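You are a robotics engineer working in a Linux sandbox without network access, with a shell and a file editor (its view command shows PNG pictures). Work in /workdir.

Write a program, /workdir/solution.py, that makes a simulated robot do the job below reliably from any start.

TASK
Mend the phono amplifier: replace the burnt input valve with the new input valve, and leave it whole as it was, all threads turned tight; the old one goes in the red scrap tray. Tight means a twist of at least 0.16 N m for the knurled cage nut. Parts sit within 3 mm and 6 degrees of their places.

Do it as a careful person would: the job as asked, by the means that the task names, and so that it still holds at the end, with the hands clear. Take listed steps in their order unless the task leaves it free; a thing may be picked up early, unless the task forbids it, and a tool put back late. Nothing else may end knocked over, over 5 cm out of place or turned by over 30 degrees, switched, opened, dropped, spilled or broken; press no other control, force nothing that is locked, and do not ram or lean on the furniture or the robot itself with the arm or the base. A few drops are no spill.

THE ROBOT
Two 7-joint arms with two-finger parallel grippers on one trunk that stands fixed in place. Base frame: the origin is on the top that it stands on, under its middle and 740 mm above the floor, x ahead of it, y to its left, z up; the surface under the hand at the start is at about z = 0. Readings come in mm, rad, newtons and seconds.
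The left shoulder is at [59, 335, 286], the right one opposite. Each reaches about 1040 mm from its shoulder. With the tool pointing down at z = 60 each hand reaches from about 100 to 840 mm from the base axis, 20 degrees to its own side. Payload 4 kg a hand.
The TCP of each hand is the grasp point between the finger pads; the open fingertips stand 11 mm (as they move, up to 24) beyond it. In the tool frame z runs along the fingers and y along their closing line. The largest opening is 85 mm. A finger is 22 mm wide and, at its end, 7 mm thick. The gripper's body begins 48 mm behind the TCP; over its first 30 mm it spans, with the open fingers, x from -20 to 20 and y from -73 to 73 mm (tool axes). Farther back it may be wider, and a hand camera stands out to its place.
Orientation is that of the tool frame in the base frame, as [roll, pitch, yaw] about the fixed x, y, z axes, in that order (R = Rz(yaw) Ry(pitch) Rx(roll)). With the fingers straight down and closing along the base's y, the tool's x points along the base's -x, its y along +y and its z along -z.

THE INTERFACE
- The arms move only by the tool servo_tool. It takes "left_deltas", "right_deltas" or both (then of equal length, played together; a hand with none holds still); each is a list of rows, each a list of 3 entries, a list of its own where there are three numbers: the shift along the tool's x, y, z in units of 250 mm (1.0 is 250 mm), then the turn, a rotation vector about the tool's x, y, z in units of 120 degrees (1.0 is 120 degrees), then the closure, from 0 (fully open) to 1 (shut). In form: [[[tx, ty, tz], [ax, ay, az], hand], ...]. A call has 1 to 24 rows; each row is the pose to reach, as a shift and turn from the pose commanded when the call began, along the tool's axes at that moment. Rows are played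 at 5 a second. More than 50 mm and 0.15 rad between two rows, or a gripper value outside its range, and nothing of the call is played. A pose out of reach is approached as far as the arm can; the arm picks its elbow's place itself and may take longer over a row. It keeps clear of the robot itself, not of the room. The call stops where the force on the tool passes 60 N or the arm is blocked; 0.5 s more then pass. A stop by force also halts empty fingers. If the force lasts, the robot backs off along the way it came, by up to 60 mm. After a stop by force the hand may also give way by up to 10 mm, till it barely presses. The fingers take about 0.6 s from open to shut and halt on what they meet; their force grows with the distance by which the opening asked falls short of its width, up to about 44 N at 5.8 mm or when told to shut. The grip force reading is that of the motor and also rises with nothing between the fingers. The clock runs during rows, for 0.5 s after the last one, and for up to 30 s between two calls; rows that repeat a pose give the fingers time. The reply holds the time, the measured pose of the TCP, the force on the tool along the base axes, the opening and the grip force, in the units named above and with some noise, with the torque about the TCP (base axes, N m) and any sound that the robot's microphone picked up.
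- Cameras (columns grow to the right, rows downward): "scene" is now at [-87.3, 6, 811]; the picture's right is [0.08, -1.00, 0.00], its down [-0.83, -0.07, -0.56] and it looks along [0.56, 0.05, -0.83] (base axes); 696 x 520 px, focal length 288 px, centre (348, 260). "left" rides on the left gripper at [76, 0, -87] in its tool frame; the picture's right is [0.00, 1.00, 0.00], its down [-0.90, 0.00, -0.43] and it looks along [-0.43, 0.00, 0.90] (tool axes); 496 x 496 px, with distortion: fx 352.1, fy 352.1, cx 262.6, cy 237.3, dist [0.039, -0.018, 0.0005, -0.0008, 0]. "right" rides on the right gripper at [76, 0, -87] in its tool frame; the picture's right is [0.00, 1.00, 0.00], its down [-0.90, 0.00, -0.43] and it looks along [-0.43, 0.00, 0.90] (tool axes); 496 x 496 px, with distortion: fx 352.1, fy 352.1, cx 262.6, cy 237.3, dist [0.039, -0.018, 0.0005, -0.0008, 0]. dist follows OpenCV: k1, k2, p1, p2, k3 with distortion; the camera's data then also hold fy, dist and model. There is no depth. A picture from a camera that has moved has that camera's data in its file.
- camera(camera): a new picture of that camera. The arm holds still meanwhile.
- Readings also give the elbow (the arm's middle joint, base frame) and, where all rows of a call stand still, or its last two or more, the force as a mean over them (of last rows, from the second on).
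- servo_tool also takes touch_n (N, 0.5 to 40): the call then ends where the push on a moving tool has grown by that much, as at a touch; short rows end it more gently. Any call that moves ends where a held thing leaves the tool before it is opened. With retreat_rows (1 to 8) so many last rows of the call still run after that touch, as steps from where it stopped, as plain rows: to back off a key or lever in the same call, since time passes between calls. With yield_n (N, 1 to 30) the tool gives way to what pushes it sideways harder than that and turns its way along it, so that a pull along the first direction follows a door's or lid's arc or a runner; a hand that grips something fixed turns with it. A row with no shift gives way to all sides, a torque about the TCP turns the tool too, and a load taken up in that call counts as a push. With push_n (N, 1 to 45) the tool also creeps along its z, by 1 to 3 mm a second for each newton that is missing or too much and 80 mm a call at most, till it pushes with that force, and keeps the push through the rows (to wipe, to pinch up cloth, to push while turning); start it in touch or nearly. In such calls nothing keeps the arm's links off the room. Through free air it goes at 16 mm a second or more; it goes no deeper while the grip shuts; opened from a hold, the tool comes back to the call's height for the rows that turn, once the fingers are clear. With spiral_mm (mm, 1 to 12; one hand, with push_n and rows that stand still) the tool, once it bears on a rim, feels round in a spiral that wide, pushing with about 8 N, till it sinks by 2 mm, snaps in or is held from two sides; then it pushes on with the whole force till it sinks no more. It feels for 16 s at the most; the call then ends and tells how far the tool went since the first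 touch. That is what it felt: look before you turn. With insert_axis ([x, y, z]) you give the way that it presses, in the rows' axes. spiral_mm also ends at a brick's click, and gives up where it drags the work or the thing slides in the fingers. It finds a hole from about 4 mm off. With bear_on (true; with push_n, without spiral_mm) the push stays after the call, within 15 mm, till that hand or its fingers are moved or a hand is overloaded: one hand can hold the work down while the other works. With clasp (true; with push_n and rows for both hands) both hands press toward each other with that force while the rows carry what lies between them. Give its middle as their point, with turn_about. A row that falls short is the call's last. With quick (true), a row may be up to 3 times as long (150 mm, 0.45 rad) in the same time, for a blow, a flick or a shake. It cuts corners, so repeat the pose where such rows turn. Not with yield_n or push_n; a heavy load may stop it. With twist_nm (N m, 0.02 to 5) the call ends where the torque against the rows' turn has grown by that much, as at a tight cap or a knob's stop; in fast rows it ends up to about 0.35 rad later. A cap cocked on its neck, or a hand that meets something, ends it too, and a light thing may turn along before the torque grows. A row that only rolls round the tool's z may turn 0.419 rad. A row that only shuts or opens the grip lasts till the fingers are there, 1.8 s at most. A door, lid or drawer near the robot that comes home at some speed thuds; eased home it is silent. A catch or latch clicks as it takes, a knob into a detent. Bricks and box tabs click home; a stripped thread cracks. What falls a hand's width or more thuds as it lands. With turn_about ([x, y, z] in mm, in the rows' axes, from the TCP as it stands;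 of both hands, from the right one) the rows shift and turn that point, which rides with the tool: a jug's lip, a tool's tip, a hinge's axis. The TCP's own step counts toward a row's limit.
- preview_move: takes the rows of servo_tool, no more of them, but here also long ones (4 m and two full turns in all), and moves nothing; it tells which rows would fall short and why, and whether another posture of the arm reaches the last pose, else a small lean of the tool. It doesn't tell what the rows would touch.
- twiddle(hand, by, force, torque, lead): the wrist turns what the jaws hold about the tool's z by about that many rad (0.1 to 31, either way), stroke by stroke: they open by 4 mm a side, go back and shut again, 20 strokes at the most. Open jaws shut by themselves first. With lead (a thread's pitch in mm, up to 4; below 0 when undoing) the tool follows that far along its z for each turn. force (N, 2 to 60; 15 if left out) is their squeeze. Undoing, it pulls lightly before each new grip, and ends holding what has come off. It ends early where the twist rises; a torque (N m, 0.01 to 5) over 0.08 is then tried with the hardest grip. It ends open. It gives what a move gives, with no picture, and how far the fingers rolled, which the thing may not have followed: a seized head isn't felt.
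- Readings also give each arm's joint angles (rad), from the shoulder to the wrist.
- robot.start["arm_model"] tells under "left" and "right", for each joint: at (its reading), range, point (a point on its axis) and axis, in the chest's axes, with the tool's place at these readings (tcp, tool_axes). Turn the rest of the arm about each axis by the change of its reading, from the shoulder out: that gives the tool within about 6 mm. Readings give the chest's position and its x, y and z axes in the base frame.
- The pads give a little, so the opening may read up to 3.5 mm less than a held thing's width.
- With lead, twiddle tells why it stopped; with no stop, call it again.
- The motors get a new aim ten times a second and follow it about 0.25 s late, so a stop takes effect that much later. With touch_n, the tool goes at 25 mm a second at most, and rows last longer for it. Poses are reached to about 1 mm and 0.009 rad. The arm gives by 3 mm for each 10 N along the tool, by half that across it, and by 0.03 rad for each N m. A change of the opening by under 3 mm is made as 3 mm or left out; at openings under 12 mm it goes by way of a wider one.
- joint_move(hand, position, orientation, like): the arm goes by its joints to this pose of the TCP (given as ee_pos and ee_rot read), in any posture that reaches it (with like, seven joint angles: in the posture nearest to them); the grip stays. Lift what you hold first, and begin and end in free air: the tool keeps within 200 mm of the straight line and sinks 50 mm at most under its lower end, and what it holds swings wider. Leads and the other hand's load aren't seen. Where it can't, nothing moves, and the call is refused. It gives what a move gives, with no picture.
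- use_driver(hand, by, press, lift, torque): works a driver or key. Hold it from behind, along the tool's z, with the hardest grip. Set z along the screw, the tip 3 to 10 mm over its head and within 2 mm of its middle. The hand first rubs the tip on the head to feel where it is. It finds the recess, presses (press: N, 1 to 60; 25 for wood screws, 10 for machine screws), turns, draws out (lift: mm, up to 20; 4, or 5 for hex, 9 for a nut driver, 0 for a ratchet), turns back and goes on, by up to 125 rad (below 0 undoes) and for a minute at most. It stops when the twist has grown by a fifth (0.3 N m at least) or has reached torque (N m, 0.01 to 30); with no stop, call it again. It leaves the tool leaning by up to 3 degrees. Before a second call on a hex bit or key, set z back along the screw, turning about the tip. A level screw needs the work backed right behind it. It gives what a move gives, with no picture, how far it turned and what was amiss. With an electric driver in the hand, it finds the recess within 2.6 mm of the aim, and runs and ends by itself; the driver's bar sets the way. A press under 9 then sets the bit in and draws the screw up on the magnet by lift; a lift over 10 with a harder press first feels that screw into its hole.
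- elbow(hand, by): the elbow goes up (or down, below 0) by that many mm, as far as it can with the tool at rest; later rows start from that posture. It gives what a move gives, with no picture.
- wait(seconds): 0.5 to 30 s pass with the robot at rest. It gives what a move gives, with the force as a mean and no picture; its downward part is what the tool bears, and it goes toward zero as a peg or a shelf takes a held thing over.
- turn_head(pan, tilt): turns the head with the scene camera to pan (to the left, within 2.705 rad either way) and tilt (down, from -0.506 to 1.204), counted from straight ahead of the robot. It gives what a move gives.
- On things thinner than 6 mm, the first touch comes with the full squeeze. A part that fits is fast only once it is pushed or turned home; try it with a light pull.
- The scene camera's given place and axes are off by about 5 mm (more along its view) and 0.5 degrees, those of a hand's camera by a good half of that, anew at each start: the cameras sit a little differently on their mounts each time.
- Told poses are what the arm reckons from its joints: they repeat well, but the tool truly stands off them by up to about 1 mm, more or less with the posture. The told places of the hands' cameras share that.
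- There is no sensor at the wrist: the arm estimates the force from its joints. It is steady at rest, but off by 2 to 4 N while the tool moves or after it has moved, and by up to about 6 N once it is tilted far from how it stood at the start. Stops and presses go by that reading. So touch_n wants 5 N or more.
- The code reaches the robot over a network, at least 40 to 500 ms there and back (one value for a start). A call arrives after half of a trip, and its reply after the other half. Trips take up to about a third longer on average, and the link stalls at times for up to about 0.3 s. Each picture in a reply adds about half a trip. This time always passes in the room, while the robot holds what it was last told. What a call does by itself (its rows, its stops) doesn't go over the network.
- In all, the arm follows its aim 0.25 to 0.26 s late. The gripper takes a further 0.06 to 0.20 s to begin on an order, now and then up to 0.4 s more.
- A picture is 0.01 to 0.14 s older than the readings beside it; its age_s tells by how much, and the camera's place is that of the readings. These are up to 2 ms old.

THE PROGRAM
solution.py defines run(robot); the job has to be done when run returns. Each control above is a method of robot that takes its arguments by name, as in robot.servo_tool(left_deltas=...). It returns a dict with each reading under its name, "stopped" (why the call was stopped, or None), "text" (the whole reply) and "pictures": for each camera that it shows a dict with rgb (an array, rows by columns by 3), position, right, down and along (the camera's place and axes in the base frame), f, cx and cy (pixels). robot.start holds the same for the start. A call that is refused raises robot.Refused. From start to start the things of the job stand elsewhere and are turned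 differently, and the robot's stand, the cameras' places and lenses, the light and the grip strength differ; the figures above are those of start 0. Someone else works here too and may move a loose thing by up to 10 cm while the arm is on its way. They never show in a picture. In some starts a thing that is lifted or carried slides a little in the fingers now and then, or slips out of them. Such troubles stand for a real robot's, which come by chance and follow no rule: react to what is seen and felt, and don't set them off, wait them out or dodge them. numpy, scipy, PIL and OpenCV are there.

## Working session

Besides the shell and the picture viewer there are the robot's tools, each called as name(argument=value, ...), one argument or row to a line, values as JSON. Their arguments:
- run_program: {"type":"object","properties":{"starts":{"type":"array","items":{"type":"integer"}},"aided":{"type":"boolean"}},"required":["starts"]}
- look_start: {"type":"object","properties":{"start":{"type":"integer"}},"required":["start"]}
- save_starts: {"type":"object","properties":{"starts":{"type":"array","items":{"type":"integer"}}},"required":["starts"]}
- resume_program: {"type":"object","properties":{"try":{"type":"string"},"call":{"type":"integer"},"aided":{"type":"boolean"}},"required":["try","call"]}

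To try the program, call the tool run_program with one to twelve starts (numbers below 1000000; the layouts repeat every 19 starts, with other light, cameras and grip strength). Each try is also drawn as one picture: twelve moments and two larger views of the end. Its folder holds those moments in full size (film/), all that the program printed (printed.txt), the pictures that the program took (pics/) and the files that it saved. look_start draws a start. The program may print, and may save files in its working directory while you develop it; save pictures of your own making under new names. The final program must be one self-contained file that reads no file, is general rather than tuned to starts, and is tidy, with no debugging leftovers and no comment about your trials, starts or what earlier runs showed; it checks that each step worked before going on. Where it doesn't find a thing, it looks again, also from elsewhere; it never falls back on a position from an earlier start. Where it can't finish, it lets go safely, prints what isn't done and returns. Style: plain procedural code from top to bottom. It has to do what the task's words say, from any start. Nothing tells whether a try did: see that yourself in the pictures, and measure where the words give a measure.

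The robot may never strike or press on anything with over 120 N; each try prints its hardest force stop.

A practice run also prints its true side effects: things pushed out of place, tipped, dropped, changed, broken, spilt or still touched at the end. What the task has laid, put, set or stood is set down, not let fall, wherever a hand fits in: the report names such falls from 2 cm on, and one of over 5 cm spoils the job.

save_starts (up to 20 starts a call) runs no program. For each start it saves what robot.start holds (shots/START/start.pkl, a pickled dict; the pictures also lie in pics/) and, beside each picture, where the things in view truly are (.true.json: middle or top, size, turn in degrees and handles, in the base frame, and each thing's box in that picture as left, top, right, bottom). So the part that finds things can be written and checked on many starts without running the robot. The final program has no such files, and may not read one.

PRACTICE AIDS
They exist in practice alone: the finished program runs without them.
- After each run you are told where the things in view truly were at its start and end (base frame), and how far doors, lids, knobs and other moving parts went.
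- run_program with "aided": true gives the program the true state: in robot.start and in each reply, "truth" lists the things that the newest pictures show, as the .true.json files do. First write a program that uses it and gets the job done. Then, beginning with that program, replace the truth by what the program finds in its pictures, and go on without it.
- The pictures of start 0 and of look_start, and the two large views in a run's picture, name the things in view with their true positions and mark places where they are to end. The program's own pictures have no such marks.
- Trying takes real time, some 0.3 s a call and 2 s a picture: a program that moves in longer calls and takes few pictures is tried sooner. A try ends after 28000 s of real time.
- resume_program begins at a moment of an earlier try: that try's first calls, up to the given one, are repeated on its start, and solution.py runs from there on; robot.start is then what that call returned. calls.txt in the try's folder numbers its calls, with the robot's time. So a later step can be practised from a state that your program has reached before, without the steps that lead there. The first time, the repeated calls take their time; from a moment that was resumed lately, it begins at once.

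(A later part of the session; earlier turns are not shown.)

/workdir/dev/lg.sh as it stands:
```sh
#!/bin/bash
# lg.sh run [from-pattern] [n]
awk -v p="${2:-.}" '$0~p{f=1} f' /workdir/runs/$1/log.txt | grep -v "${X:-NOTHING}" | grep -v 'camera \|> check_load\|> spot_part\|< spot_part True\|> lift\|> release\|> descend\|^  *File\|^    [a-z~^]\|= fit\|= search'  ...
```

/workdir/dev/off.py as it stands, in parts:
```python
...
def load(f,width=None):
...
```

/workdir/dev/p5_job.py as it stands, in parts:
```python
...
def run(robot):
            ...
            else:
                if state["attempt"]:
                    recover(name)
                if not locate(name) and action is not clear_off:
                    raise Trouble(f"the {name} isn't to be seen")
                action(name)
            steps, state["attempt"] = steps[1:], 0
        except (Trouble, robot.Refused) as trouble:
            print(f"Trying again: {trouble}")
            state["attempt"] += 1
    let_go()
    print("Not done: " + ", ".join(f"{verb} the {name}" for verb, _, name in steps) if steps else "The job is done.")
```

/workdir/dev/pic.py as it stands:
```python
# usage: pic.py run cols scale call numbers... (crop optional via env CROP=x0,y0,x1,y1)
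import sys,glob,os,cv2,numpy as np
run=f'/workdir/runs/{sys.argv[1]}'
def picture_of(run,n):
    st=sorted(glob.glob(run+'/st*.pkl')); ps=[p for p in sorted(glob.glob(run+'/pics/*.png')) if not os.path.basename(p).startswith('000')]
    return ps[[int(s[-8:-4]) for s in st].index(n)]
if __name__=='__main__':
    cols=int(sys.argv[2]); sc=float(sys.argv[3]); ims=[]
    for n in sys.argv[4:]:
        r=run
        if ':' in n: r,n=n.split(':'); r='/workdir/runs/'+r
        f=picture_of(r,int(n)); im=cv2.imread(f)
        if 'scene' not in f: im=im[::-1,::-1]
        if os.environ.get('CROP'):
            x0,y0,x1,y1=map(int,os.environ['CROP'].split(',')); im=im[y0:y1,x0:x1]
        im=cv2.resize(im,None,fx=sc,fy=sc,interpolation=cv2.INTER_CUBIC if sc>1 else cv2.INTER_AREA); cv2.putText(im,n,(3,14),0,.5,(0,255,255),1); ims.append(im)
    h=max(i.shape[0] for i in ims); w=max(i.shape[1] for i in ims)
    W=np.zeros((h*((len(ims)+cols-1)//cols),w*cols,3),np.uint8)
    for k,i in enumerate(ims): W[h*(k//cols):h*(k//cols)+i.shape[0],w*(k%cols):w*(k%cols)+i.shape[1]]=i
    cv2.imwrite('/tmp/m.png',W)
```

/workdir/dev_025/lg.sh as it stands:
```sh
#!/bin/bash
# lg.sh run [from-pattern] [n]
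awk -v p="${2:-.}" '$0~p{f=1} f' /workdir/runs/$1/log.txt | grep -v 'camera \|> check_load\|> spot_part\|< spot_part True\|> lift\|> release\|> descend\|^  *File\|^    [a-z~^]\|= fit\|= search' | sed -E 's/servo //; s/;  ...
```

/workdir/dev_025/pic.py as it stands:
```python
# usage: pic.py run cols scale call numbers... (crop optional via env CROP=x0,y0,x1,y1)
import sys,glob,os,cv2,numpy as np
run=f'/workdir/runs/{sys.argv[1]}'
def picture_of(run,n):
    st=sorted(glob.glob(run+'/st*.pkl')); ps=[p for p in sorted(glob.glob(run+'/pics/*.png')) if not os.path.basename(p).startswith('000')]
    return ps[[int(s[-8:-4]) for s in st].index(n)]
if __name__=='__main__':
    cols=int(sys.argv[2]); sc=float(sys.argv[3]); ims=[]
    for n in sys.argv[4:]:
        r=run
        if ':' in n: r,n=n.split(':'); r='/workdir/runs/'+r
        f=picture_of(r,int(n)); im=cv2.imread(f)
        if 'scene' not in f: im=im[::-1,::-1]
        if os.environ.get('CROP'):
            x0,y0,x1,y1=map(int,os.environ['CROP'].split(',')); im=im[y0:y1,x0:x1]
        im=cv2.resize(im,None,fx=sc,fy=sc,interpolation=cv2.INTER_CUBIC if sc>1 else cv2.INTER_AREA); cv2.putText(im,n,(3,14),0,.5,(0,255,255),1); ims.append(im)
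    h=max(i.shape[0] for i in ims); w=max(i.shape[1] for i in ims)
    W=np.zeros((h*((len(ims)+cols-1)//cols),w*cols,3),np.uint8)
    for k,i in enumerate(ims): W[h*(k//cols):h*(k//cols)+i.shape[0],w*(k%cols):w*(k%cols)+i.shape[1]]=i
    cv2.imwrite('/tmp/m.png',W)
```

View /tmp/m.png

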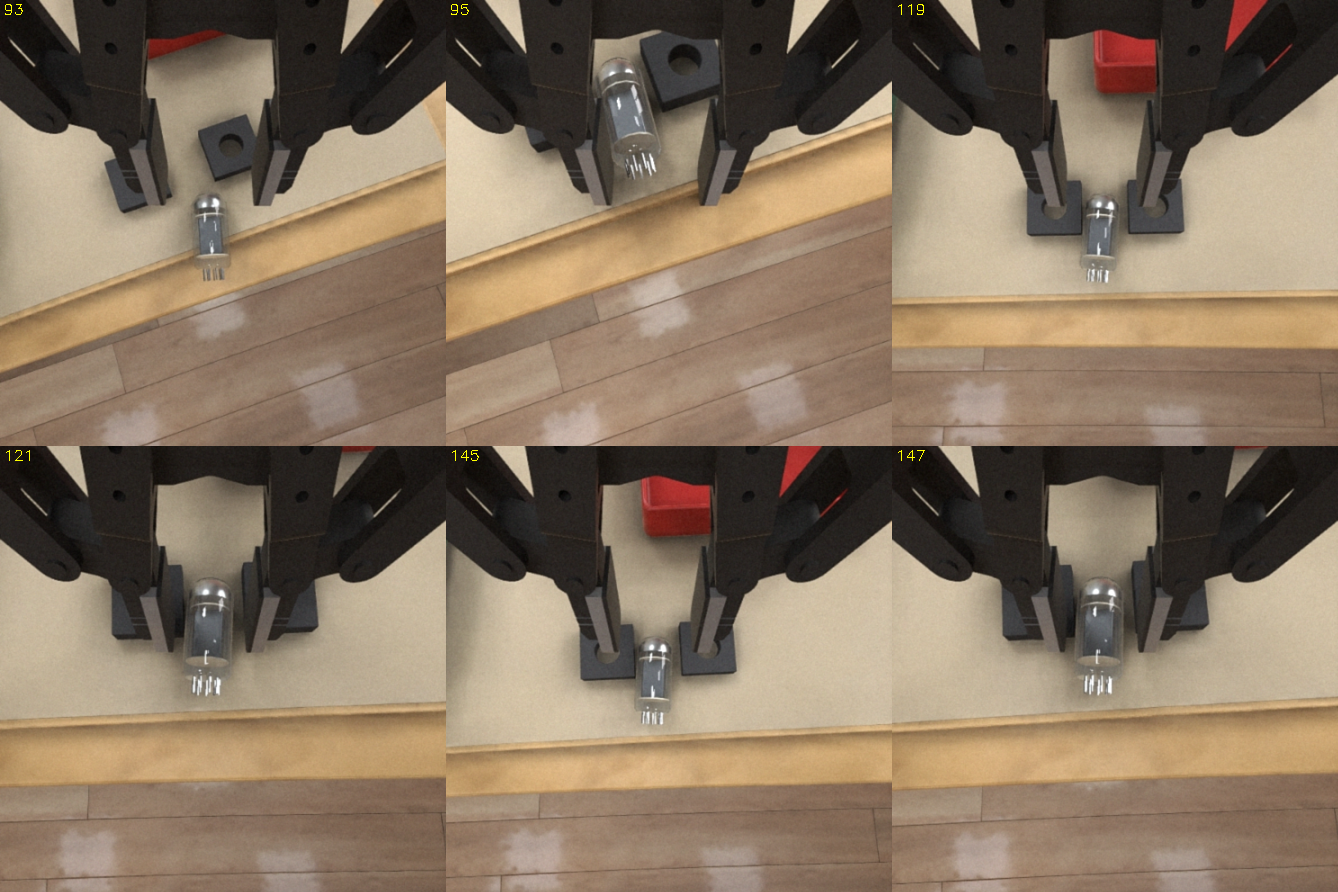

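```bash
cd /workdir/dev; W=200 X="joint l\|joint r\|= measure\|l 1  \[" ./lg.sh 029_start40 "> stand_up" 62
```

```text
> stand_up new valve
 = choose_grip new valve None  
 = choose_grip new valve (left,[15.9,0,-26][-63.4,90,116.6])  
 > pick new valve (left,[15.9,0,-26][-63.4,90,116.6])
  > grasp new valve left [15.9,0,-26][-63.4,90,116.6]
   #90 t168 l 2  [500.3,-75.3,92.7][81.7,0.1,0.2] F [-0.7,-1.2,-0.2] Tz -0.06 w 36.8 g 0.0 q [0,0,1] el40 
    = match_lying new valve [504.5,-50.2,21.3][-100,-90,0]  
   #92 t172 l 4 {'touch_n': 9} [500.6,-75.3,36.7][80.2,0,0] F [-0.2,-3.2,0] Tz 0.13 w 36.8 g 0.0 q [0,0,1] el35 
    = match_lying new valve [503.3,-50,21.3][-97,-90,0]  
  < grasp [15.2,0,-26][-63.4,90,116.6]
  #95 t176 l 6  [500.4,-75.3,62.2][80.2,0,0] F [1.2,-0.9,-2.2] Tz -0.04 w 20.4 g 39.1 q [0,0,1] el37 
 = choose_spot new valve left None  
 = choose_spot new valve left [504.5,-59.5,21.3][45.7,-90,-90] cpu2.6 
 > set_down [504.5,-59.5,21.3][45.7,-90,-90]
   #100 t186 l 15 {'touch_n': 6} [519.9,-73.2,40.1][135.9,-4.1,-0.1] F [-1.1,-0.1,0.2] Tz 0.08 w 20.4 g 39.2 q [0,0,0] el31 ["stop 7 touch"]
  < descend 7.86
  !! Trouble the new valve didn't come down on its place
> recover new valve
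 #101 t188 l 5  [519.7,-73.1,80][135.9,-4.1,-0.1] F [1.4,-2,-1.4] Tz 0.09 w 20.4 g 38.7 q [0,0,0] el34 
   in hand [20.1,0.2,-12.6][-0.2,-86,-179.8] q0.75 n1
 > survey
> stand_up new valve
 = choose_spot new valve left None  
 = choose_spot new valve left None  
 = choose_spot new valve left None  
 !! Trouble there is no room for the new valve
> recover new valve
   in hand [20.3,0.3,-13][-0.1,-85.9,-179.9] q0.75 n1
 > survey
> stand_up new valve
 = choose_spot new valve left None  
 = choose_spot new valve left [490.3,29.3,21.2][135.7,-90,-90] cpu6.9 
 > set_down [490.3,29.3,21.2][135.7,-90,-90]
  #138 t236 l 7  [505.1,44.1,57.2][-134.1,-4.2,0] F [0.8,0,0.9] Tz -0.01 w 20.4 g 39.0 q [0,-0.1,-1.3] el44 
   #140 t239 l 13 {'touch_n': 6} [505.9,45.2,40.2][-134.1,-3.8,0.2] F [0,0,1.7] Tz -0.02 w 20.4 g 37.9 q [0,-0.1,-1.3] el43 ["stop 6 touch"]
  < descend 7.52
  !! Trouble the new valve didn't come down on its place
> recover new valve
 #141 t241 l 6  [505.9,45.5,79.7][-134.1,-3.8,0.2] F [0.2,-1.5,-1] Tz 0.06 w 20.4 g 38.6 q [0,-0.1,-1.3] el46 
   in hand [20.2,0.3,-12.8][-0.2,-86,-179.8] q0.74 n1
 > survey
> stand_up new valve
 = choose_spot new valve left None  
 = choose_spot new valve left [486.2,-97.8,21.3][45.7,-90,-90] cpu6.9 
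 > set_down [486.2,-97.8,21.3][45.7,-90,-90]
  #162 t273 l 6  [502.3,-111.3,56.9][135.6,-4,-0.4] F [-0.8,-0.9,-1.2] Tz -0.03 w 20.4 g 38.7 q [0,0,0] el31 
   #164 t276 l 13 {'touch_n': 6} [502.5,-112.4,40.2][135.9,-4,0] F [-0.6,-0.4,1.8] Tz 0.13 w 20.4 g 39.0 q [0,0,0] el29 ["stop 7 touch"]
  < descend 7.60
  !! Trouble the new valve didn't come down on its place
> recover new valve
 #165 t278 l 6  [502.6,-112.2,80.8][135.9,-3.9,0] F [-0.4,-1.1,-2.4] Tz -0.04 w 20.4 g 38.3 q [0,0,0] el32 
   in hand [20.3,0.3,-12.8][-0.3,-86,-179.7] q0.70 n1
 > survey
  #167 t280 l 6  [502.6,-112.1,281.5][135.9,-4,0] F [0.3,-0.9,0.6] Tz -0.05 w 20.4 g 38.6 q [0,0,0] el37 
> stand_up new valve
 = choose_spot new valve left None  
 = choose_spot new valve left [536,-14.2,21.2][120.7,-90,-90] cpu6.5 
 > set_down [536,-14.2,21.2][120.7,-90,-90]
  #187 t311 l 7  [554.8,-3.4,57.1][-149.3,-3.9,0.1] F [1.9,-0.6,0] Tz -0.02 w 20.4 g 38.5 q [0,-0.1,-1.1] el36 
   #189 t314 l 13 {'touch_n': 6} [554.4,-3.3,40.3][-149.3,-4,0] F [2.7,-0.7,0.1] Tz -0.01 w 20.4 g 38.8 q [0,-0.1,-1.1] el35 ["stop 7 touch"]
  < descend 7.73
  !! Trouble the new valve didn't come down on its place
```

```bash
cd /workdir/dev; W=200 X="joint l\|joint r\|= measure" ./lg.sh 029_start43 "> refit bar" 22; echo ....; W=200 X="joint l\|joint r\|= measure" ./lg.sh 029_start43 "> remove bar" 32
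```

```text
> refit bar
 > stand_up bar
 = choose_grip bar (left,[0,0,13][0,0,0]^)  
 > pick bar (left,[0,0,13][0,0,0]^)
  > grasp bar left [0,0,13][0,0,0]^
   #427 t1039 l 1  [277.2,-206.3,186.1][37.6,0.9,1.1] F [-1.3,1.7,-0.7] Tz -0.1 w 42.2 g 0.0 q [-0.1,0,1.3] el47 
   #431 t1047 l 3  [403,97.1,91.8][44.3,-0.1,0] F [-1.1,1.8,0.1] Tz 0.05 w 41.9 g 0.1 q [0,0,1.8] el59 
    = best_match bar [402.4,97.2,23.3][44.1,0,0]  q0.96
   #433 t1050 l 4 {'touch_n': 9} [403.1,96.4,63.1][44.2,0,-0.4] F [-1.6,-0.1,-0.3] Tz 0.18 w 42.2 g 0.1 q [0,0,1.8] el56 ["stop 3 touch"]
    = best_match bar [402.4,97.3,23.5][44.1,0,0]  q0.96
   !! Trouble the fingers didn't get round the bar
> recover bar
 #435 t1053 l 1  [403.3,96.6,63.3][44.2,0,0.2] F [-2.3,1.7,-0.2] Tz 0.07 w 41.9 g 0.1 q [0,0,1.8] el55 
 #436 t1055 l 6  [403,96.6,102.4][44.2,0,0.1] F [-1.5,0.8,-1] Tz -0.06 w 42.2 g 0.1 q [0,0,1.8] el60 
 > survey
  #437 t1057 l 6  [402.7,96.9,304.4][44.2,0.1,0.1] F [-1.7,1.4,-1.2] Tz 0.01 w 84.8 g 0.0 q [0,0,1.8] el75 
  #441 t1067 l 1  [641.5,125.5,305.1][160.2,0.1,-0.3] F [-1.5,0.4,-0.7] Tz 0.15 w 84.8 g 0.0 q [0,0,0] el44 
  #445 t1072 l 1  [512.6,-3.2,303.6][143.5,0,0] F [-1.7,0,-0.7] Tz 0.04 w 84.8 g 0.1 q [0,0,0] el54 
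  #449 t1078 l 1  [384.1,-126.9,304.7][124.8,0.1,0.1] F [-0.6,2.1,-1.1] Tz 0.01 w 84.8 g 0.1 q [0,0,0] el54 
  #453 t1084 l 1  [260.9,-246.8,304.1][131,-0.1,0] F [-0.8,2.3,-1.8] Tz -0.02 w 84.8 g 0.1 q [0,0,-0.4] el45 
> refit bar
 > stand_up bar
....
> remove bar
 = choose_grip bar (left,[0,0,13][0,0,0]^)  
 > pick bar (left,[0,0,13][0,0,0]^)
  > grasp bar left [0,0,13][0,0,0]^
   #317 t822 l 2  [447.7,-35.7,193.7][134.2,0.1,-0.2] F [-1.1,1.9,-1.3] Tz -0.15 w 41.6 g 0.1 q [0,0,0] el55 
   #320 t829 l 1  [318.3,-175.7,193.5][37.4,0.3,-0.1] F [-0.5,1,0.1] Tz 0.08 w 41.6 g 0.0 q [0,0,1.4] el50 
    = match_seated bar [317.2,-176.3,125.5][37.2,0,0]  
   #322 t833 l 4 {'touch_n': 9} [317.4,-176.6,138.3][37.4,0.2,0] F [-1,0.2,-0.9] Tz 0.19 w 41.6 g 0.1 q [-0.1,0,1.4] el47 
   #323 t835 l 1  [317.6,-176.5,138.8][37.4,0.2,-0.1] F [-1.1,0.3,-0.3] Tz 0.17 w 25.9 g 45.2 q [0,0,1.4] el47 
  < grasp [-0.1,0,12.8][0,0,0]^
  #324 t838 l 10  [317.8,-176.4,173.7][37.4,0.3,-0.1] F [-2.3,1.6,-2.9] Tz -0.01 w 25.9 g 45.0 q [-0.1,0,1.4] el49 
 = choose_spot bar left [402.1,97.7,23.6][44.1,0,0] cpu1.1 
 > set_down [402.1,97.7,23.6][44.1,0,0]
  #326 t841 l 1  [317.8,-176.4,193.4][37.4,0,0.2] F [-1.7,1,-2.6] Tz -0.03 w 25.9 g 44.6 q [-0.1,0,1.4] el50 
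  #330 t848 l 4  [402.7,97.7,61.1][44.2,-0.2,0] F [-0.8,1.5,-1.5] Tz 0.24 w 25.9 g 44.2 q [0,0,1.8] el55 
   #332 t852 l 13 {'touch_n': 6} [402.3,97.1,36.9][44.2,0,0] F [-1.2,1.6,-0.7] Tz 0.08 w 25.9 g 45.1 q [0,0,1.8] el52 ["stop 11 touch"]
  < descend 0.09
  #333 t853 l 1  [402.8,97.2,37.9][44.2,-0.1,-0.1] F [-0.8,0.7,-1.7] Tz 0.01 w 25.9 g 44.5 q [0,0,1.8] el52 
   #334 t855 l 1  [402.6,96.9,37.9][44.1,0.2,0.1] F [-1.4,1,-1.5] Tz 0.01 w 41.6 g 0.1 q [0,0,1.8] el52 
   #335 t856 l 4  [403,97.3,93.3][44.1,0.2,0.1] F [-1.1,1.7,-3.1] Tz -0.06 w 41.6 g 0.0 q [0,0,1.8] el59 
  = best_match bar [402.4,97.2,23.5][44.1,0,0]  q0.97
> remove shield
 = choose_grip shield (left,[0,0,-3][0,0,0]^)  
 > pick shield (left,[0,0,-3][0,0,0]^)
  > grasp shield left [0,0,-3][0,0,0]^
   #337 t859 l 2  [402.7,97.4,169.4][44.1,0.2,0] F [-0.8,1.2,-1.4] Tz -0.15 w 45.4 g 0.1 q [-0.1,0,1.8] el66 
   #341 t865 l 1  [277.2,-206.3,169.9][37.4,0.1,0] F [0.2,2.6,-1.5] Tz 0.06 w 45.4 g 0.0 q [0,0,1.3] el47 
    = match_seated shield [277.8,-206.4,116.8][37.4,0,0]  
   #343 t869 l 4 {'touch_n': 9} [279.3,-206.5,113.1][37.2,-0.2,-0.1] F [-0.6,-0.1,-0.6] Tz 0.11 w 45.4 g 0.1 q [0,0,1.3] el44 
   #344 t871 l 1  [278.9,-206,113.6][37.2,-0.2,0.1] F [-1.8,3.3,-0.3] Tz 0.12 w 29.4 g 44.6 q [0,0,1.3] el44 
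  < grasp [1.1,0,-3.7][0,0,0]^
  #345 t874 l 10  [278.9,-206.5,148.7][37.2,-0.2,-0.1] F [0.4,1,-2.9] Tz -0.07 w 29.4 g 44.4 q [0,0,1.3] el46 ['heard: pop']
```

```bash
cd /workdir/dev; grep -n -A22 "#95 " ../runs/029_start40/log.txt | sed 's/\.0//g; s/, /,/g' | cut -c1-160; python pic.py 029_start40 4 0.8 93 96 99 102; cp /tmp/m.png /tmp/m1.png; python pic.py 029_start43 3 0.8 331 432 434; python -c "
import cv2,numpy as np
a=cv2.imread('/tmp/m1.png');b=cv2.imread('/tmp/m.png');b=cv2.copyMakeBorder(b,0,0,0,a.shape[1]-b.shape[1],0);cv2.imwrite('/tmp/m.png',np.vstack([a,b]))"
```

```text
133:  #95 t176 servo l 6  [500.4,-75.3,62.2][80.2,-0,-0] F [1.2,-0.9,-2.2] Tz -04 w 20.4 g 39.1 q [-0,0,1] el37 
134-  > check_load
135-   #96 camera left
136-    in hand [26.1,0.4,-18.9][-0,-86,-180] q0.72 n37
137- = choose_spot new valve left None  
138- = choose_spot new valve left [504.5,-59.5,21.3][45.7,-90,-90] cpu2.6 
139- > set_down [504.5,-59.5,21.3][45.7,-90,-90]
140-  #97 t182 joint l 0  [524.6,-78,63.3][135.6,-4.1,-0] F [-0.8,-1.1,-0.9] Tz -07 w 20.4 g 39.3 q [-0,0,0] el32 
141-  #98 t183 servo l 1  [524.4,-79.1,63.1][135.9,-4.1,-0.1] F [-0.8,-0.5,-2.3] Tz 05 w 20.4 g 38.8 q [-0,0,0] el32 
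142-  > check_load
143-   #99 camera left
144-    in hand [20,0.3,-12.4][-0.1,-86,-179.9] q0.72 n37
145-  > descend left [519.7,-73.8,32.2][135.7,-4,-0]^ 8
146-   #100 t186 servo l 15 {'touch_n': 6} [519.9,-73.2,40.1][135.9,-4.1,-0.1] F [-1.1,-0.1,0.2] Tz 08 w 20.4 g 39.2 q [-0,0,0] el31 ["stopped in row 7 (left ha
147-  < descend 7.86
148-  !! Trouble the new valve didn't come down on its place
149-> recover new valve
150- #101 t188 servo l 5  [519.7,-73.1,80][135.9,-4.1,-0.1] F [1.4,-2,-1.4] Tz 09 w 20.4 g 38.7 q [-0,0,0] el34 
151- > check_load
152-  #102 camera left
153-   in hand [20.1,0.2,-12.6][-0.2,-86,-179.8] q0.75 n1
154- > survey
155-  #103 t189 joint l 0  [558.1,-0.4,155][144.4,-0.8,-0.8] F [1,-1.2,-0.1] Tz 07 w 20.4 g 38.6 q [0,0,0] el43 
```

View /tmp/m.png

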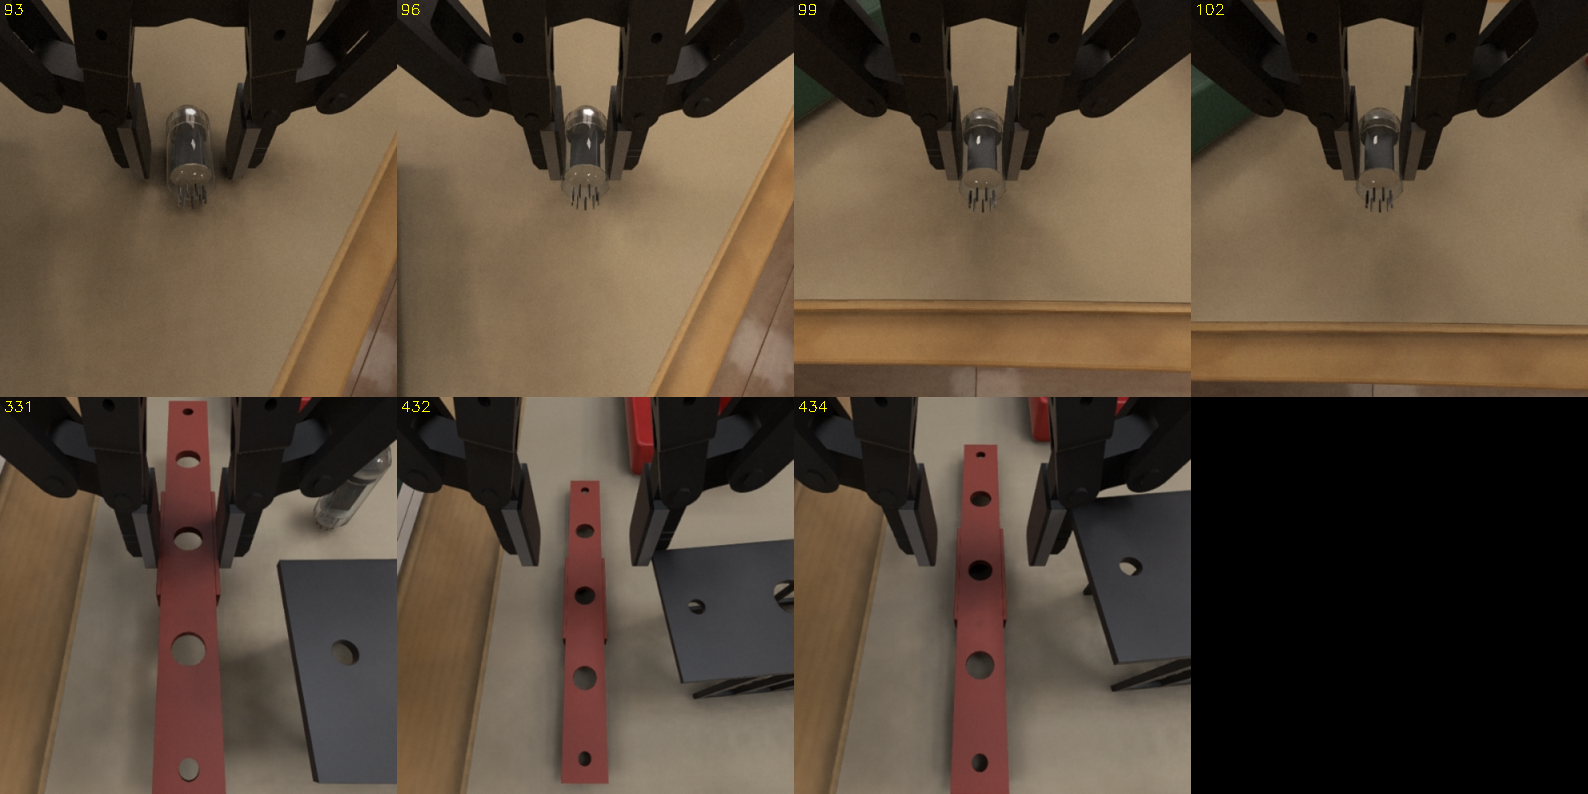

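```bash
cd /workdir/dev; cat tr.py; python tr.py 029_start43 "valve cage" | head -30; grep -n "choose_spot\|> set_down\|Trouble\|@@" ../runs/029_start43/log.txt | sed 's/\.0//g; s/, /,/g' | cut -c1-120
```

```text
import sys,glob,pickle,numpy as np
last={}
for f in sorted(glob.glob(f'/workdir/runs/{sys.argv[1]}/st*.pkl')):
    d=pickle.load(open(f,'rb')); cnt={}
    for t in d['truth'] or []:
        if 'centre' not in t: continue
        if len(sys.argv)>2 and not any(a in t['name'] for a in sys.argv[2:]): continue
        v=(t['name'],tuple(t['centre']),t.get('yaw'),t.get('tilt'))
        if v not in last: print(f[-8:-4],*v)
        last[v]=1
0015 valve cage (318.0, -176.0, 93.0) 37.0 0
0288 valve cage (318.0, -176.0, 94.0) 37.0 0
0306 valve cage (318.0, -176.0, 129.0) 37.0 0
0311 valve cage (447.0, -33.0, 71.0) 134.0 0
0316 valve cage (447.0, -34.0, 46.0) 134.0 0
0432 valve cage (475.0, -13.0, 46.0) 140.0 0
0434 valve cage (476.0, -14.0, 46.0) 140.0 0
0515 valve cage (476.0, -15.0, 46.0) 140.0 0
1:@@ plan [('bar',2),('new valve',1),('first nut',2)]
132:   !! Trouble the fingers didn't get round the new valve
173:   !! Trouble the new valve has moved
225: = choose_spot new valve left None  
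226: = choose_spot new valve left [431.8,87.3,21.2][134,-90,-90] cpu2.3 
227: > set_down [431.8,87.3,21.2][134,-90,-90]
233:  @@ drop new valve 1 f0.46 z-6 t308 [([440,70,21],[247,121],92,49)]
234:  !! Trouble the new valve has left the fingers
316: = choose_spot new valve right None  
317: = choose_spot new valve right [477.3,-66.1,21.3][44.2,-90,-90.2] cpu2.3 
318: > set_down [477.3,-66.1,21.3][44.2,-90,-90.2]
373: = choose_spot cage left [446.7,-34.5,80][134.1,0,0]  
375: = choose_spot bar left [402.1,97.7,23.6][44.1,0,-0] cpu1.2 
377: = choose_spot shield left [291.8,10.4,75][74.1,0,-0] cpu1.3 
378: = choose_spot new valve left [489.3,65.2,63][44.1,0,-0] cpu2 
379: > set_down [489.3,65.2,63][44.1,0,-0]
432: = choose_spot first nut left [210.2,-49.1,23.2][134.1,0,0] cpu1.3 
433: > set_down [210.2,-49.1,23.2][134.1,0,0]
484: = choose_spot second nut left [533.4,-9.1,23.2][-135.9,-0,0] cpu2.7 
485: > set_down [533.4,-9.1,23.2][-135.9,-0,0]
524: = choose_spot cage left [446.7,-34.5,80][134.1,0,0]  
525: > set_down [446.7,-34.5,80][134.1,0,0]
565: = choose_spot bar left [402.1,97.7,23.6][44.1,0,-0] cpu1.1 
566: > set_down [402.1,97.7,23.6][44.1,0,-0]
609: = choose_spot shield left [291.8,10.4,75][74.1,0,-0] cpu1.3 
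610: > set_down [291.8,10.4,75][74.1,0,-0]
651: > set_down [592.1,172.7,57.1][-105.9,-43,0] 90
797:   !! Trouble the fingers didn't get round the bar
841:   !! Trouble the fingers didn't get round the bar
885:   !! Trouble the fingers didn't get round the bar
929:   !! Trouble the fingers didn't get round the bar
973:   !! Trouble the fingers didn't get round the bar
1017:   !! Trouble the fingers didn't get round the bar
1061:   !! Trouble the fingers didn't get round the bar
1105:   !! Trouble the fingers didn't get round the bar
```

```bash
cd /workdir/dev; python - <<'E'
import glob,pickle
for f in sorted(glob.glob('/workdir/runs/029_start43/st*.pkl')):
    n=int(f[-8:-4])
    if 310<n<436 or n<140 and n>80:
        d=pickle.load(open(f,'rb')); print(n,[(t['name'][:9],t['centre'],t['yaw']) for t in d['truth'] if 'centre' in t and ('valve cage' in t['name'] and n>300 or 'new' in t['name'])])
E
W=150 X="= measure" ./lg.sh 029_start43 "> scrap" 75 | cut -c1-130
```

```text
84 [('new input', [428.0, 42.0, 21.0], 120.0)]
88 [('new input', [428.0, 42.0, 21.0], 120.0)]
92 [('new input', [428.0, 42.0, 21.0], 120.0)]
94 [('new input', [428.0, 42.0, 21.0], 120.0)]
101 [('new input', [428.0, 42.0, 21.0], 120.0)]
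105 [('new input', [428.0, 42.0, 21.0], 120.0)]
109 [('new input', [428.0, 42.0, 21.0], 120.0)]
113 [('new input', [428.0, 42.0, 21.0], 120.0)]
118 [('new input', [428.0, 42.0, 21.0], 120.0)]
124 [('new input', [428.0, 42.0, 21.0], 120.0)]
128 [('new input', [428.0, 42.0, 21.0], 120.0)]
132 [('new input', [428.0, 42.0, 21.0], 120.0)]
136 [('new input', [428.0, 42.0, 21.0], 120.0)]
311 [('valve cag', [447.0, -33.0, 71.0], 134.0), ('new input', [490.0, 66.0, 37.0], -59.0)]
316 [('valve cag', [447.0, -34.0, 46.0], 134.0), ('new input', [490.0, 66.0, 37.0], -59.0)]
321 [('valve cag', [447.0, -34.0, 46.0], 134.0), ('new input', [490.0, 66.0, 37.0], -59.0)]
325 [('valve cag', [447.0, -34.0, 46.0], 134.0), ('new input', [490.0, 66.0, 37.0], -59.0)]
331 [('valve cag', [447.0, -34.0, 46.0], 134.0), ('new input', [490.0, 66.0, 37.0], -59.0)]
336 [('valve cag', [447.0, -34.0, 46.0], 134.0), ('new input', [490.0, 66.0, 37.0], -59.0)]
342 [('valve cag', [447.0, -34.0, 46.0], 134.0), ('new input', [490.0, 66.0, 37.0], -59.0)]
346 [('valve cag', [447.0, -34.0, 46.0], 134.0), ('new input', [490.0, 66.0, 37.0], -59.0)]
351 [('valve cag', [447.0, -34.0, 46.0], 134.0), ('new input', [490.0, 66.0, 37.0], -59.0)]
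356 [('valve cag', [447.0, -34.0, 46.0], 134.0), ('new input', [490.0, 66.0, 37.0], -59.0)]
361 [('valve cag', [447.0, -34.0, 46.0], 134.0), ('new input', [490.0, 66.0, 37.0], -59.0)]
365 [('valve cag', [447.0, -34.0, 46.0], 134.0), ('new input', [490.0, 66.0, 37.0], -59.0)]
372 [('valve cag', [447.0, -34.0, 46.0], 134.0), ('new input', [490.0, 66.0, 37.0], -59.0)]
381 [('valve cag', [447.0, -34.0, 46.0], 134.0), ('new input', [490.0, 66.0, 37.0], -59.0)]
385 [('valve cag', [447.0, -34.0, 46.0], 134.0), ('new input', [490.0, 66.0, 37.0], -59.0)]
387 [('valve cag', [447.0, -34.0, 46.0], 134.0), ('new input', [490.0, 66.0, 37.0], -59.0)]
390 [('valve cag', [447.0, -34.0, 46.0], 134.0), ('new input', [490.0, 66.0, 62.0], -59.0)]
396 [('valve cag', [447.0, -34.0, 46.0], 134.0), ('new input', [278.0, -206.0, 136.0], -66.0)]
401 [('valve cag', [447.0, -34.0, 46.0], 134.0), ('new input', [278.0, -206.0, 81.0], -66.0)]
406 [('valve cag', [447.0, -34.0, 46.0], 134.0), ('new input', [278.0, -206.0, 81.0], -66.0)]
408 [('valve cag', [447.0, -34.0, 46.0], 134.0), ('new input', [278.0, -206.0, 81.0], -66.0)]
411 [('valve cag', [447.0, -34.0, 46.0], 134.0), ('new input', [278.0, -206.0, 81.0], -66.0)]
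416 [('valve cag', [447.0, -34.0, 46.0], 134.0), ('new input', [278.0, -206.0, 81.0], -66.0)]
426 [('valve cag', [447.0, -34.0, 46.0], 134.0), ('new input', [278.0, -206.0, 81.0], -66.0)]
432 [('valve cag', [475.0, -13.0, 46.0], 140.0), ('new input', [278.0, -206.0, 81.0], -66.0)]
434 [('valve cag', [476.0, -14.0, 46.0], 140.0), ('new input', [278.0, -206.0, 81.0], -66.0)]
> scrap burnt valve
 = choose_grip burnt valve (left,[0,0,-3][0,0,0]^)  
 > pick burnt valve (left,[0,0,-3][0,0,0]^)
  > grasp burnt valve left [0,0,-3][0,0,0]^
   #357 t895 l 2  [293,10.2,179.1][74.1,0.6,-0.2] F [-1.4,2.2,-1.8] Tz 0.05 w 36.5 g 0.1 q [0,0,0.9] el70 
   #358 t897 joint l 0  [284.9,-98.3,178.8][55.9,-0.1,-0.2] F [-0.8,1.1,-1.8] Tz 0.13 w 36.5 g 0.0 q [0,0,1.1] el60 
   #359 t899 joint l 0  [277.5,-207.6,178.7][37.5,-0.1,0.1] F [-1.4,1.1,-1.7] Tz 0.07 w 36.5 g 0.1 q [0,0,1.3] el47 
   #360 t900 l 1  [277.3,-206,158.9][37.5,0.1,0] F [1,0.3,-2] Tz 0.01 w 36.5 g 0.0 q [0,0,1.3] el46 
    = match_seated burnt valve [277.1,-206.9,108.2][37.4,0,0]  
   #362 t904 l 4 {'touch_n': 9} [278.4,-207.3,105][37,0.1,0] F [-0.8,0.5,-0.1] Tz 0.21 w 36.5 g 0.0 q [-0.1,0,1.3] el43 
   #363 t906 l 1  [278.2,-207.2,105.5][37,0.1,0] F [-0.8,0.8,0.1] Tz 0.25 w 20.5 g 44.5 q [-0.1,0,1.3] el43 
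  < grasp [0.8,0,-3.1][0,0,0]^
  #364 t909 l 10  [278,-208.2,140.6][37,0.1,-0.1] F [-0.6,2.3,-1.7] Tz -0.14 w 20.5 g 44.5 q [0,0,1.3] el45 ['heard: pop']
 > set_down [592.1,172.7,57.1][-105.9,-43,0] 9.00
  #366 t912 l 3  [277.5,-207.4,220.8][37,0.1,0] F [-0.7,0.5,-0.9] Tz -0.04 w 20.5 g 44.8 q [0,0,1.3] el49 
  #367 t914 joint l 0  [358.4,-109.5,221.2][93.3,10.7,3.6] F [-1.3,1.6,-2.6] Tz 0.1 w 20.5 g 44.9 q [-0.1,-0.1,0.7] el60 
  #368 t917 joint l 0  [438.7,-12.6,221][149.7,5.7,21.3] F [-1.4,2.1,-2.3] Tz 0.08 w 20.5 g 45.0 q [-0.3,-0.3,0.1] el62 
  #369 t920 joint l 0  [510.5,73.7,220.3][-165.9,-17.5,27] F [-1.7,-0.2,-0.9] Tz 0.07 w 20.5 g 44.8 q [-0.4,-0.4,-0.4] el55 
  #370 t923 joint l 0  [591.6,171.8,220.4][-106,-42.6,-0.2] F [-0.9,3.5,-1.6] Tz 0.18 w 20.5 g 45.4 q [-0.4,-0.4,-1.2] el42 
  #371 t925 l 4  [591.7,169.5,81][-105.7,-43,-0.1] F [-0.3,3.1,-1.6] Tz 0.15 w 20.5 g 44.9 q [-0.3,-0.5,-1] el31 
   #373 t930 l 13 {'touch_n': 6} [592.4,170.8,54.7][-106,-43,0] F [-0.9,4.1,0.3] Tz 0.11 w 20.5 g 45.4 q [-0.3,-0.5,-1] el28 ["sto
  < descend -0.99
  #374 t931 l 1  [592.3,170.6,55.6][-105.9,-42.5,-0.2] F [-0.3,1.5,-1.1] Tz 0.1 w 20.5 g 44.7 q [-0.3,-0.4,-1] el29 
   #375 t932 l 1  [592.4,170.7,55.7][-105.9,-42.5,-0.1] F [-0.3,1.5,-1.1] Tz 0.1 w 35.8 g 0.0 q [-0.3,-0.4,-1] el29 
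   #376 t935 l 4  [602.7,205.1,96.1][-105.9,-42.5,-0.1] F [-0.4,2.3,-0.7] Tz 0.12 w 35.8 g 0.1 q [-0.3,-0.4,-1] el31 
 #377 t937 l 2  [602.1,205.8,138.4][-106,-42.6,0] F [0.4,3.7,-2.2] Tz -0.11 w 85.1 g 0.0 q [-0.3,-0.4,-1.1] el35 
 #378 t940 joint l 0  [584,186.7,138.1][-156.2,-13.2,15.3] F [0,2.6,-0.6] Tz 0.08 w 85.1 g 0.0 q [-0.2,-0.2,-0.5] el46 
 #379 t943 joint l 0  [566.5,170.7,138.3][162.1,0.1,0.1] F [-1.7,0.4,-1.9] Tz 0.03 w 85.1 g 0.1 q [0,0,0] el51 
 #380 t944 l 1  [565.5,171.8,117.5][162.1,0.1,0.1] F [0.3,1.1,-1.3] Tz 0.03 w 85.1 g 0.1 q [0,0,0] el50 
  = match_lying burnt valve [577.4,130.7,25.3][73.5,-90,0]  
> refit new valve
 > stand_up new valve
 = choose_grip new valve (left,[0,0,-3][0,0,0]^)  
 > pick new valve (left,[0,0,-3][0,0,0]^)
  > grasp new valve left [0,0,-3][0,0,0]^
   #382 t949 joint l 0  [527.1,118.7,116.4][103.2,0,-0.1] F [-1.4,1.4,-0.5] Tz 0.09 w 85.1 g 0.1 q [0,0,0.9] el51 
   #383 t953 joint l 0  [490,64.8,114.5][44,-0.1,0] F [-0.8,0.3,-1.8] Tz 0.07 w 85.1 g 0.0 q [0,0,1.8] el52 
   #384 t955 l 1  [490,66.2,115.9][44,-0.1,-0.1] F [-1.4,0.3,-1.8] Tz 0.04 w 36.5 g 0.1 q [0,0,1.8] el52 
    = best_match new valve [490,65.6,63.5][44.1,0,0]  q0.68
   #386 t959 l 4 {'touch_n': 9} [490.5,65,60.1][44,-0.1,0] F [-1.8,2,-0.9] Tz 0.21 w 36.5 g 0.0 q [0,0,1.8] el47 
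    = best_match new valve [489.6,65.6,63.6][44.1,0,0]  q0.78
   #388 t961 l 1  [490.9,64.9,60.4][44,0.3,0.2] F [-1.4,0.6,-1.8] Tz 0.12 w 20.5 g 44.8 q [0,0,1.8] el47 
  < grasp [-0.1,0,-3.6][0,0,0]^
  #389 t963 l 6  [490.6,65.6,85.1][44,0.3,0.3] F [0.4,0.9,-2.9] Tz 0.01 w 20.5 g 44.8 q [0,0,1.8] el49 
 #391 t966 l 4  [490.2,65.5,219.4][44,0.3,0.3] F [-0.5,0.5,-2] Tz 0.01 w 20.5 g 45.0 q [0,0,1.8] el59 
 #392 t968 joint l 0  [419,-24.9,217.9][41.9,0.5,0.1] F [-1.6,0.9,0.6] Tz 0.12 w 20.5 g 45.3 q [0,0,1.6] el59 
 #393 t970 joint l 0  [347.7,-116.3,218.9][39.7,0.2,-0.2] F [-1.7,2.5,-2.4] Tz 0.05 w 20.5 g 45.3 q [0,0,1.5] el56 
 #394 t971 joint l 0  [276.7,-207.1,218.1][37.4,0.2,-0.4] F [-1.9,2.3,-0.8] Tz 0.0 w 20.5 g 44.5 q [0,0,1.3] el49 
 #395 t973 l 2  [278.1,-206.4,158.7][37.4,-0.1,-0.1] F [-2.1,2.2,-1.2] Tz 0.13 w 20.5 g 44.5 q [0,0,1.3] el46 
   in hand [0.1,-0.1,3.2][0,-0.2,0.3] q0.77 n1
  #397 t978 l 12 {'touch_n': 6} [278.2,-206.6,110][37.4,0.2,-0.4] F [-2,1.8,0.3] Tz 0.26 w 20.5 g 44.5 q [0,0,1.3] el44 ["stop 10 
 < descend 6.17
 > plug_in new valve [277.5,-206.6,103.8][37.3,0.2,-0.3]^
  #398 t981 l 12 {'touch_n': 20.0} [278.4,-206.4,103.6][37.4,0.1,-0.4] F [-3.1,6.4,14.4] Tz 0.18 w 20.5 g 44.5 q [0,0,1.3] el43 ['
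  #399 t983 l 1  [278.3,-206.3,103.5][37.4,0.1,-0.4] F [-1.5,1.3,0.7] Tz 0.19 w 35.8 g 0.1 q [0,0,1.3] el43 
  #400 t985 l 4  [278.3,-205.8,151.1][37.4,0.2,-0.5] F [-0.5,-0.8,-2.6] Tz 0.01 w 35.8 g 0.1 q [-0.1,0,1.3] el46 
  = match_seated new valve [277.4,-207,108.1][37.4,0,0]  
> refit shield
 > stand_up shield
 = choose_grip shield (left,[0,0,-3][0,0,0]^)  
 > pick shield (left,[0,0,-3][0,0,0]^)
  > grasp shield left [0,0,-3][0,0,0]^
   #402 t987 l 1  [278.2,-205.9,170.4][37.4,0.1,-0.4] F [-1.3,1.1,-1] Tz -0.04 w 46.1 g 0.0 q [-0.1,0,1.3] el47 
   #403 t989 joint l 0  [285,-97.7,170.3][56,0.4,-0.3] F [-0.9,0.2,0.6] Tz -0.04 w 46.1 g 0.1 q [0,0,1.1] el59 
   #404 t991 joint l 0  [292.4,10.4,170.4][74.1,0.2,-0.1] F [-0.2,0,-0.7] Tz 0.03 w 46.1 g 0.1 q [0.1,0,0.9] el69 
   #405 t993 l 2  [291.8,10,126.1][73.9,-0.1,0.1] F [-0.6,1.2,-0.5] Tz 0.25 w 46.1 g 0.1 q [0.1,0,0.9] el65 
    = best_match shield [292.2,10,74][74.1,0,0]  q0.78
   #407 t997 l 4 {'touch_n': 9} [293.1,10,71.3][73.9,-0.1,0.1] F [-1.4,-0.7,-0.1] Tz 0.1 w 46.1 g 0.1 q [0,0,0.9] el58 
    = best_match shield [292.3,10.6,74.2][74.1,0,0]  q0.77
   #409 t999 l 1  [293.3,9.8,71.7][73.9,-0.1,0.1] F [-1.4,-0.5,0.1] Tz 0.12 w 29.4 g 44.5 q [0,0,0.9] el58 
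  < grasp [-0.5,0,-2.7][0,0,0]^
  #410 t1001 l 6  [292.6,10.5,95.9][73.9,-0.1,0.1] F [-1.2,1.3,-1.8] Tz -0.17 w 29.4 g 44.9 q [0,0,0.9] el61 
 #412 t1004 l 4  [292.4,9.9,225.1][73.9,-0.1,0.1] F [-1.1,0.7,-1.7] Tz 0.09 w 29.4 g 44.8 q [0,0,0.9] el73 
 #413 t1006 joint l 0  [284.3,-98.6,224.4][55.9,0.2,0.1] F [-1.5,1.5,-1.2] Tz 0.11 w 29.4 g 45.1 q [0,0,1.1] el62 
 #414 t1008 joint l 0  [276.8,-207.2,223.7][37.6,0.3,0.1] F [-0.8,1.8,-1.6] Tz 0.23 w 29.4 g 44.5 q [0,0,1.3] el49 
```

```bash
cd /workdir/runs; for r in 020 021 022 023 024 025 028; do echo "== $r: $(ls -d ${r}_* | wc -l) starts"; for d in ${r}_*; do t=$(grep -h "Trying again\|Not done" $d/printed.txt | sed 's/Trying again: //; s/Not done.*/NOT DONE/' | uniq -c | sed 's/^ *//' | tr '\n' ';' | cut -c1-230); [ -n "$t" ] && echo "  ${d#*start}: $t"; done; done
```

```text
== 020: 1 starts
== 021: 1 starts
== 022: 12 starts
  38: 2 the new valve has moved;1 the new valve can't be stood up;
  39: 1 the burnt valve isn't where it was;3 the burnt valve isn't to be seen;1 the burnt valve isn't where it was;1 the burnt valve isn't to be seen;1 NOT DONE;
  44: 1 the new valve isn't where it was;6 the new valve doesn't snap in;1 NOT DONE;
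  45: 1 the new valve has moved;1 the first nut has left the fingers;5 the first nut isn't to be seen;1 NOT DONE;
  46: 6 the burnt valve isn't where it was;1 NOT DONE;
  47: 1 the left hand didn't get where it was sent (None);
  48: 6 the burnt valve isn't where it was;1 NOT DONE;
  49: 1 the second nut has left the fingers;5 the second nut isn't to be seen;1 NOT DONE;
  52: 6 the fingers didn't get round the new valve;1 NOT DONE;
  53: 1 the bar isn't where it was;
== 023: 1 starts
== 024: 1 starts
== 025: 12 starts
  39: 1 the burnt valve isn't where it was;
  44: 1 the second nut has left the fingers;
  50: 3 the new valve isn't where it was;
  51: 1 the new valve isn't where it was;
  55: 2 the bar sits too high;
== 028: 12 starts
  64: 1 the new valve isn't where it was;
  65: 8 the fingers didn't get round the new valve;1 NOT DONE;
  66: 1 the new valve doesn't snap in;
```

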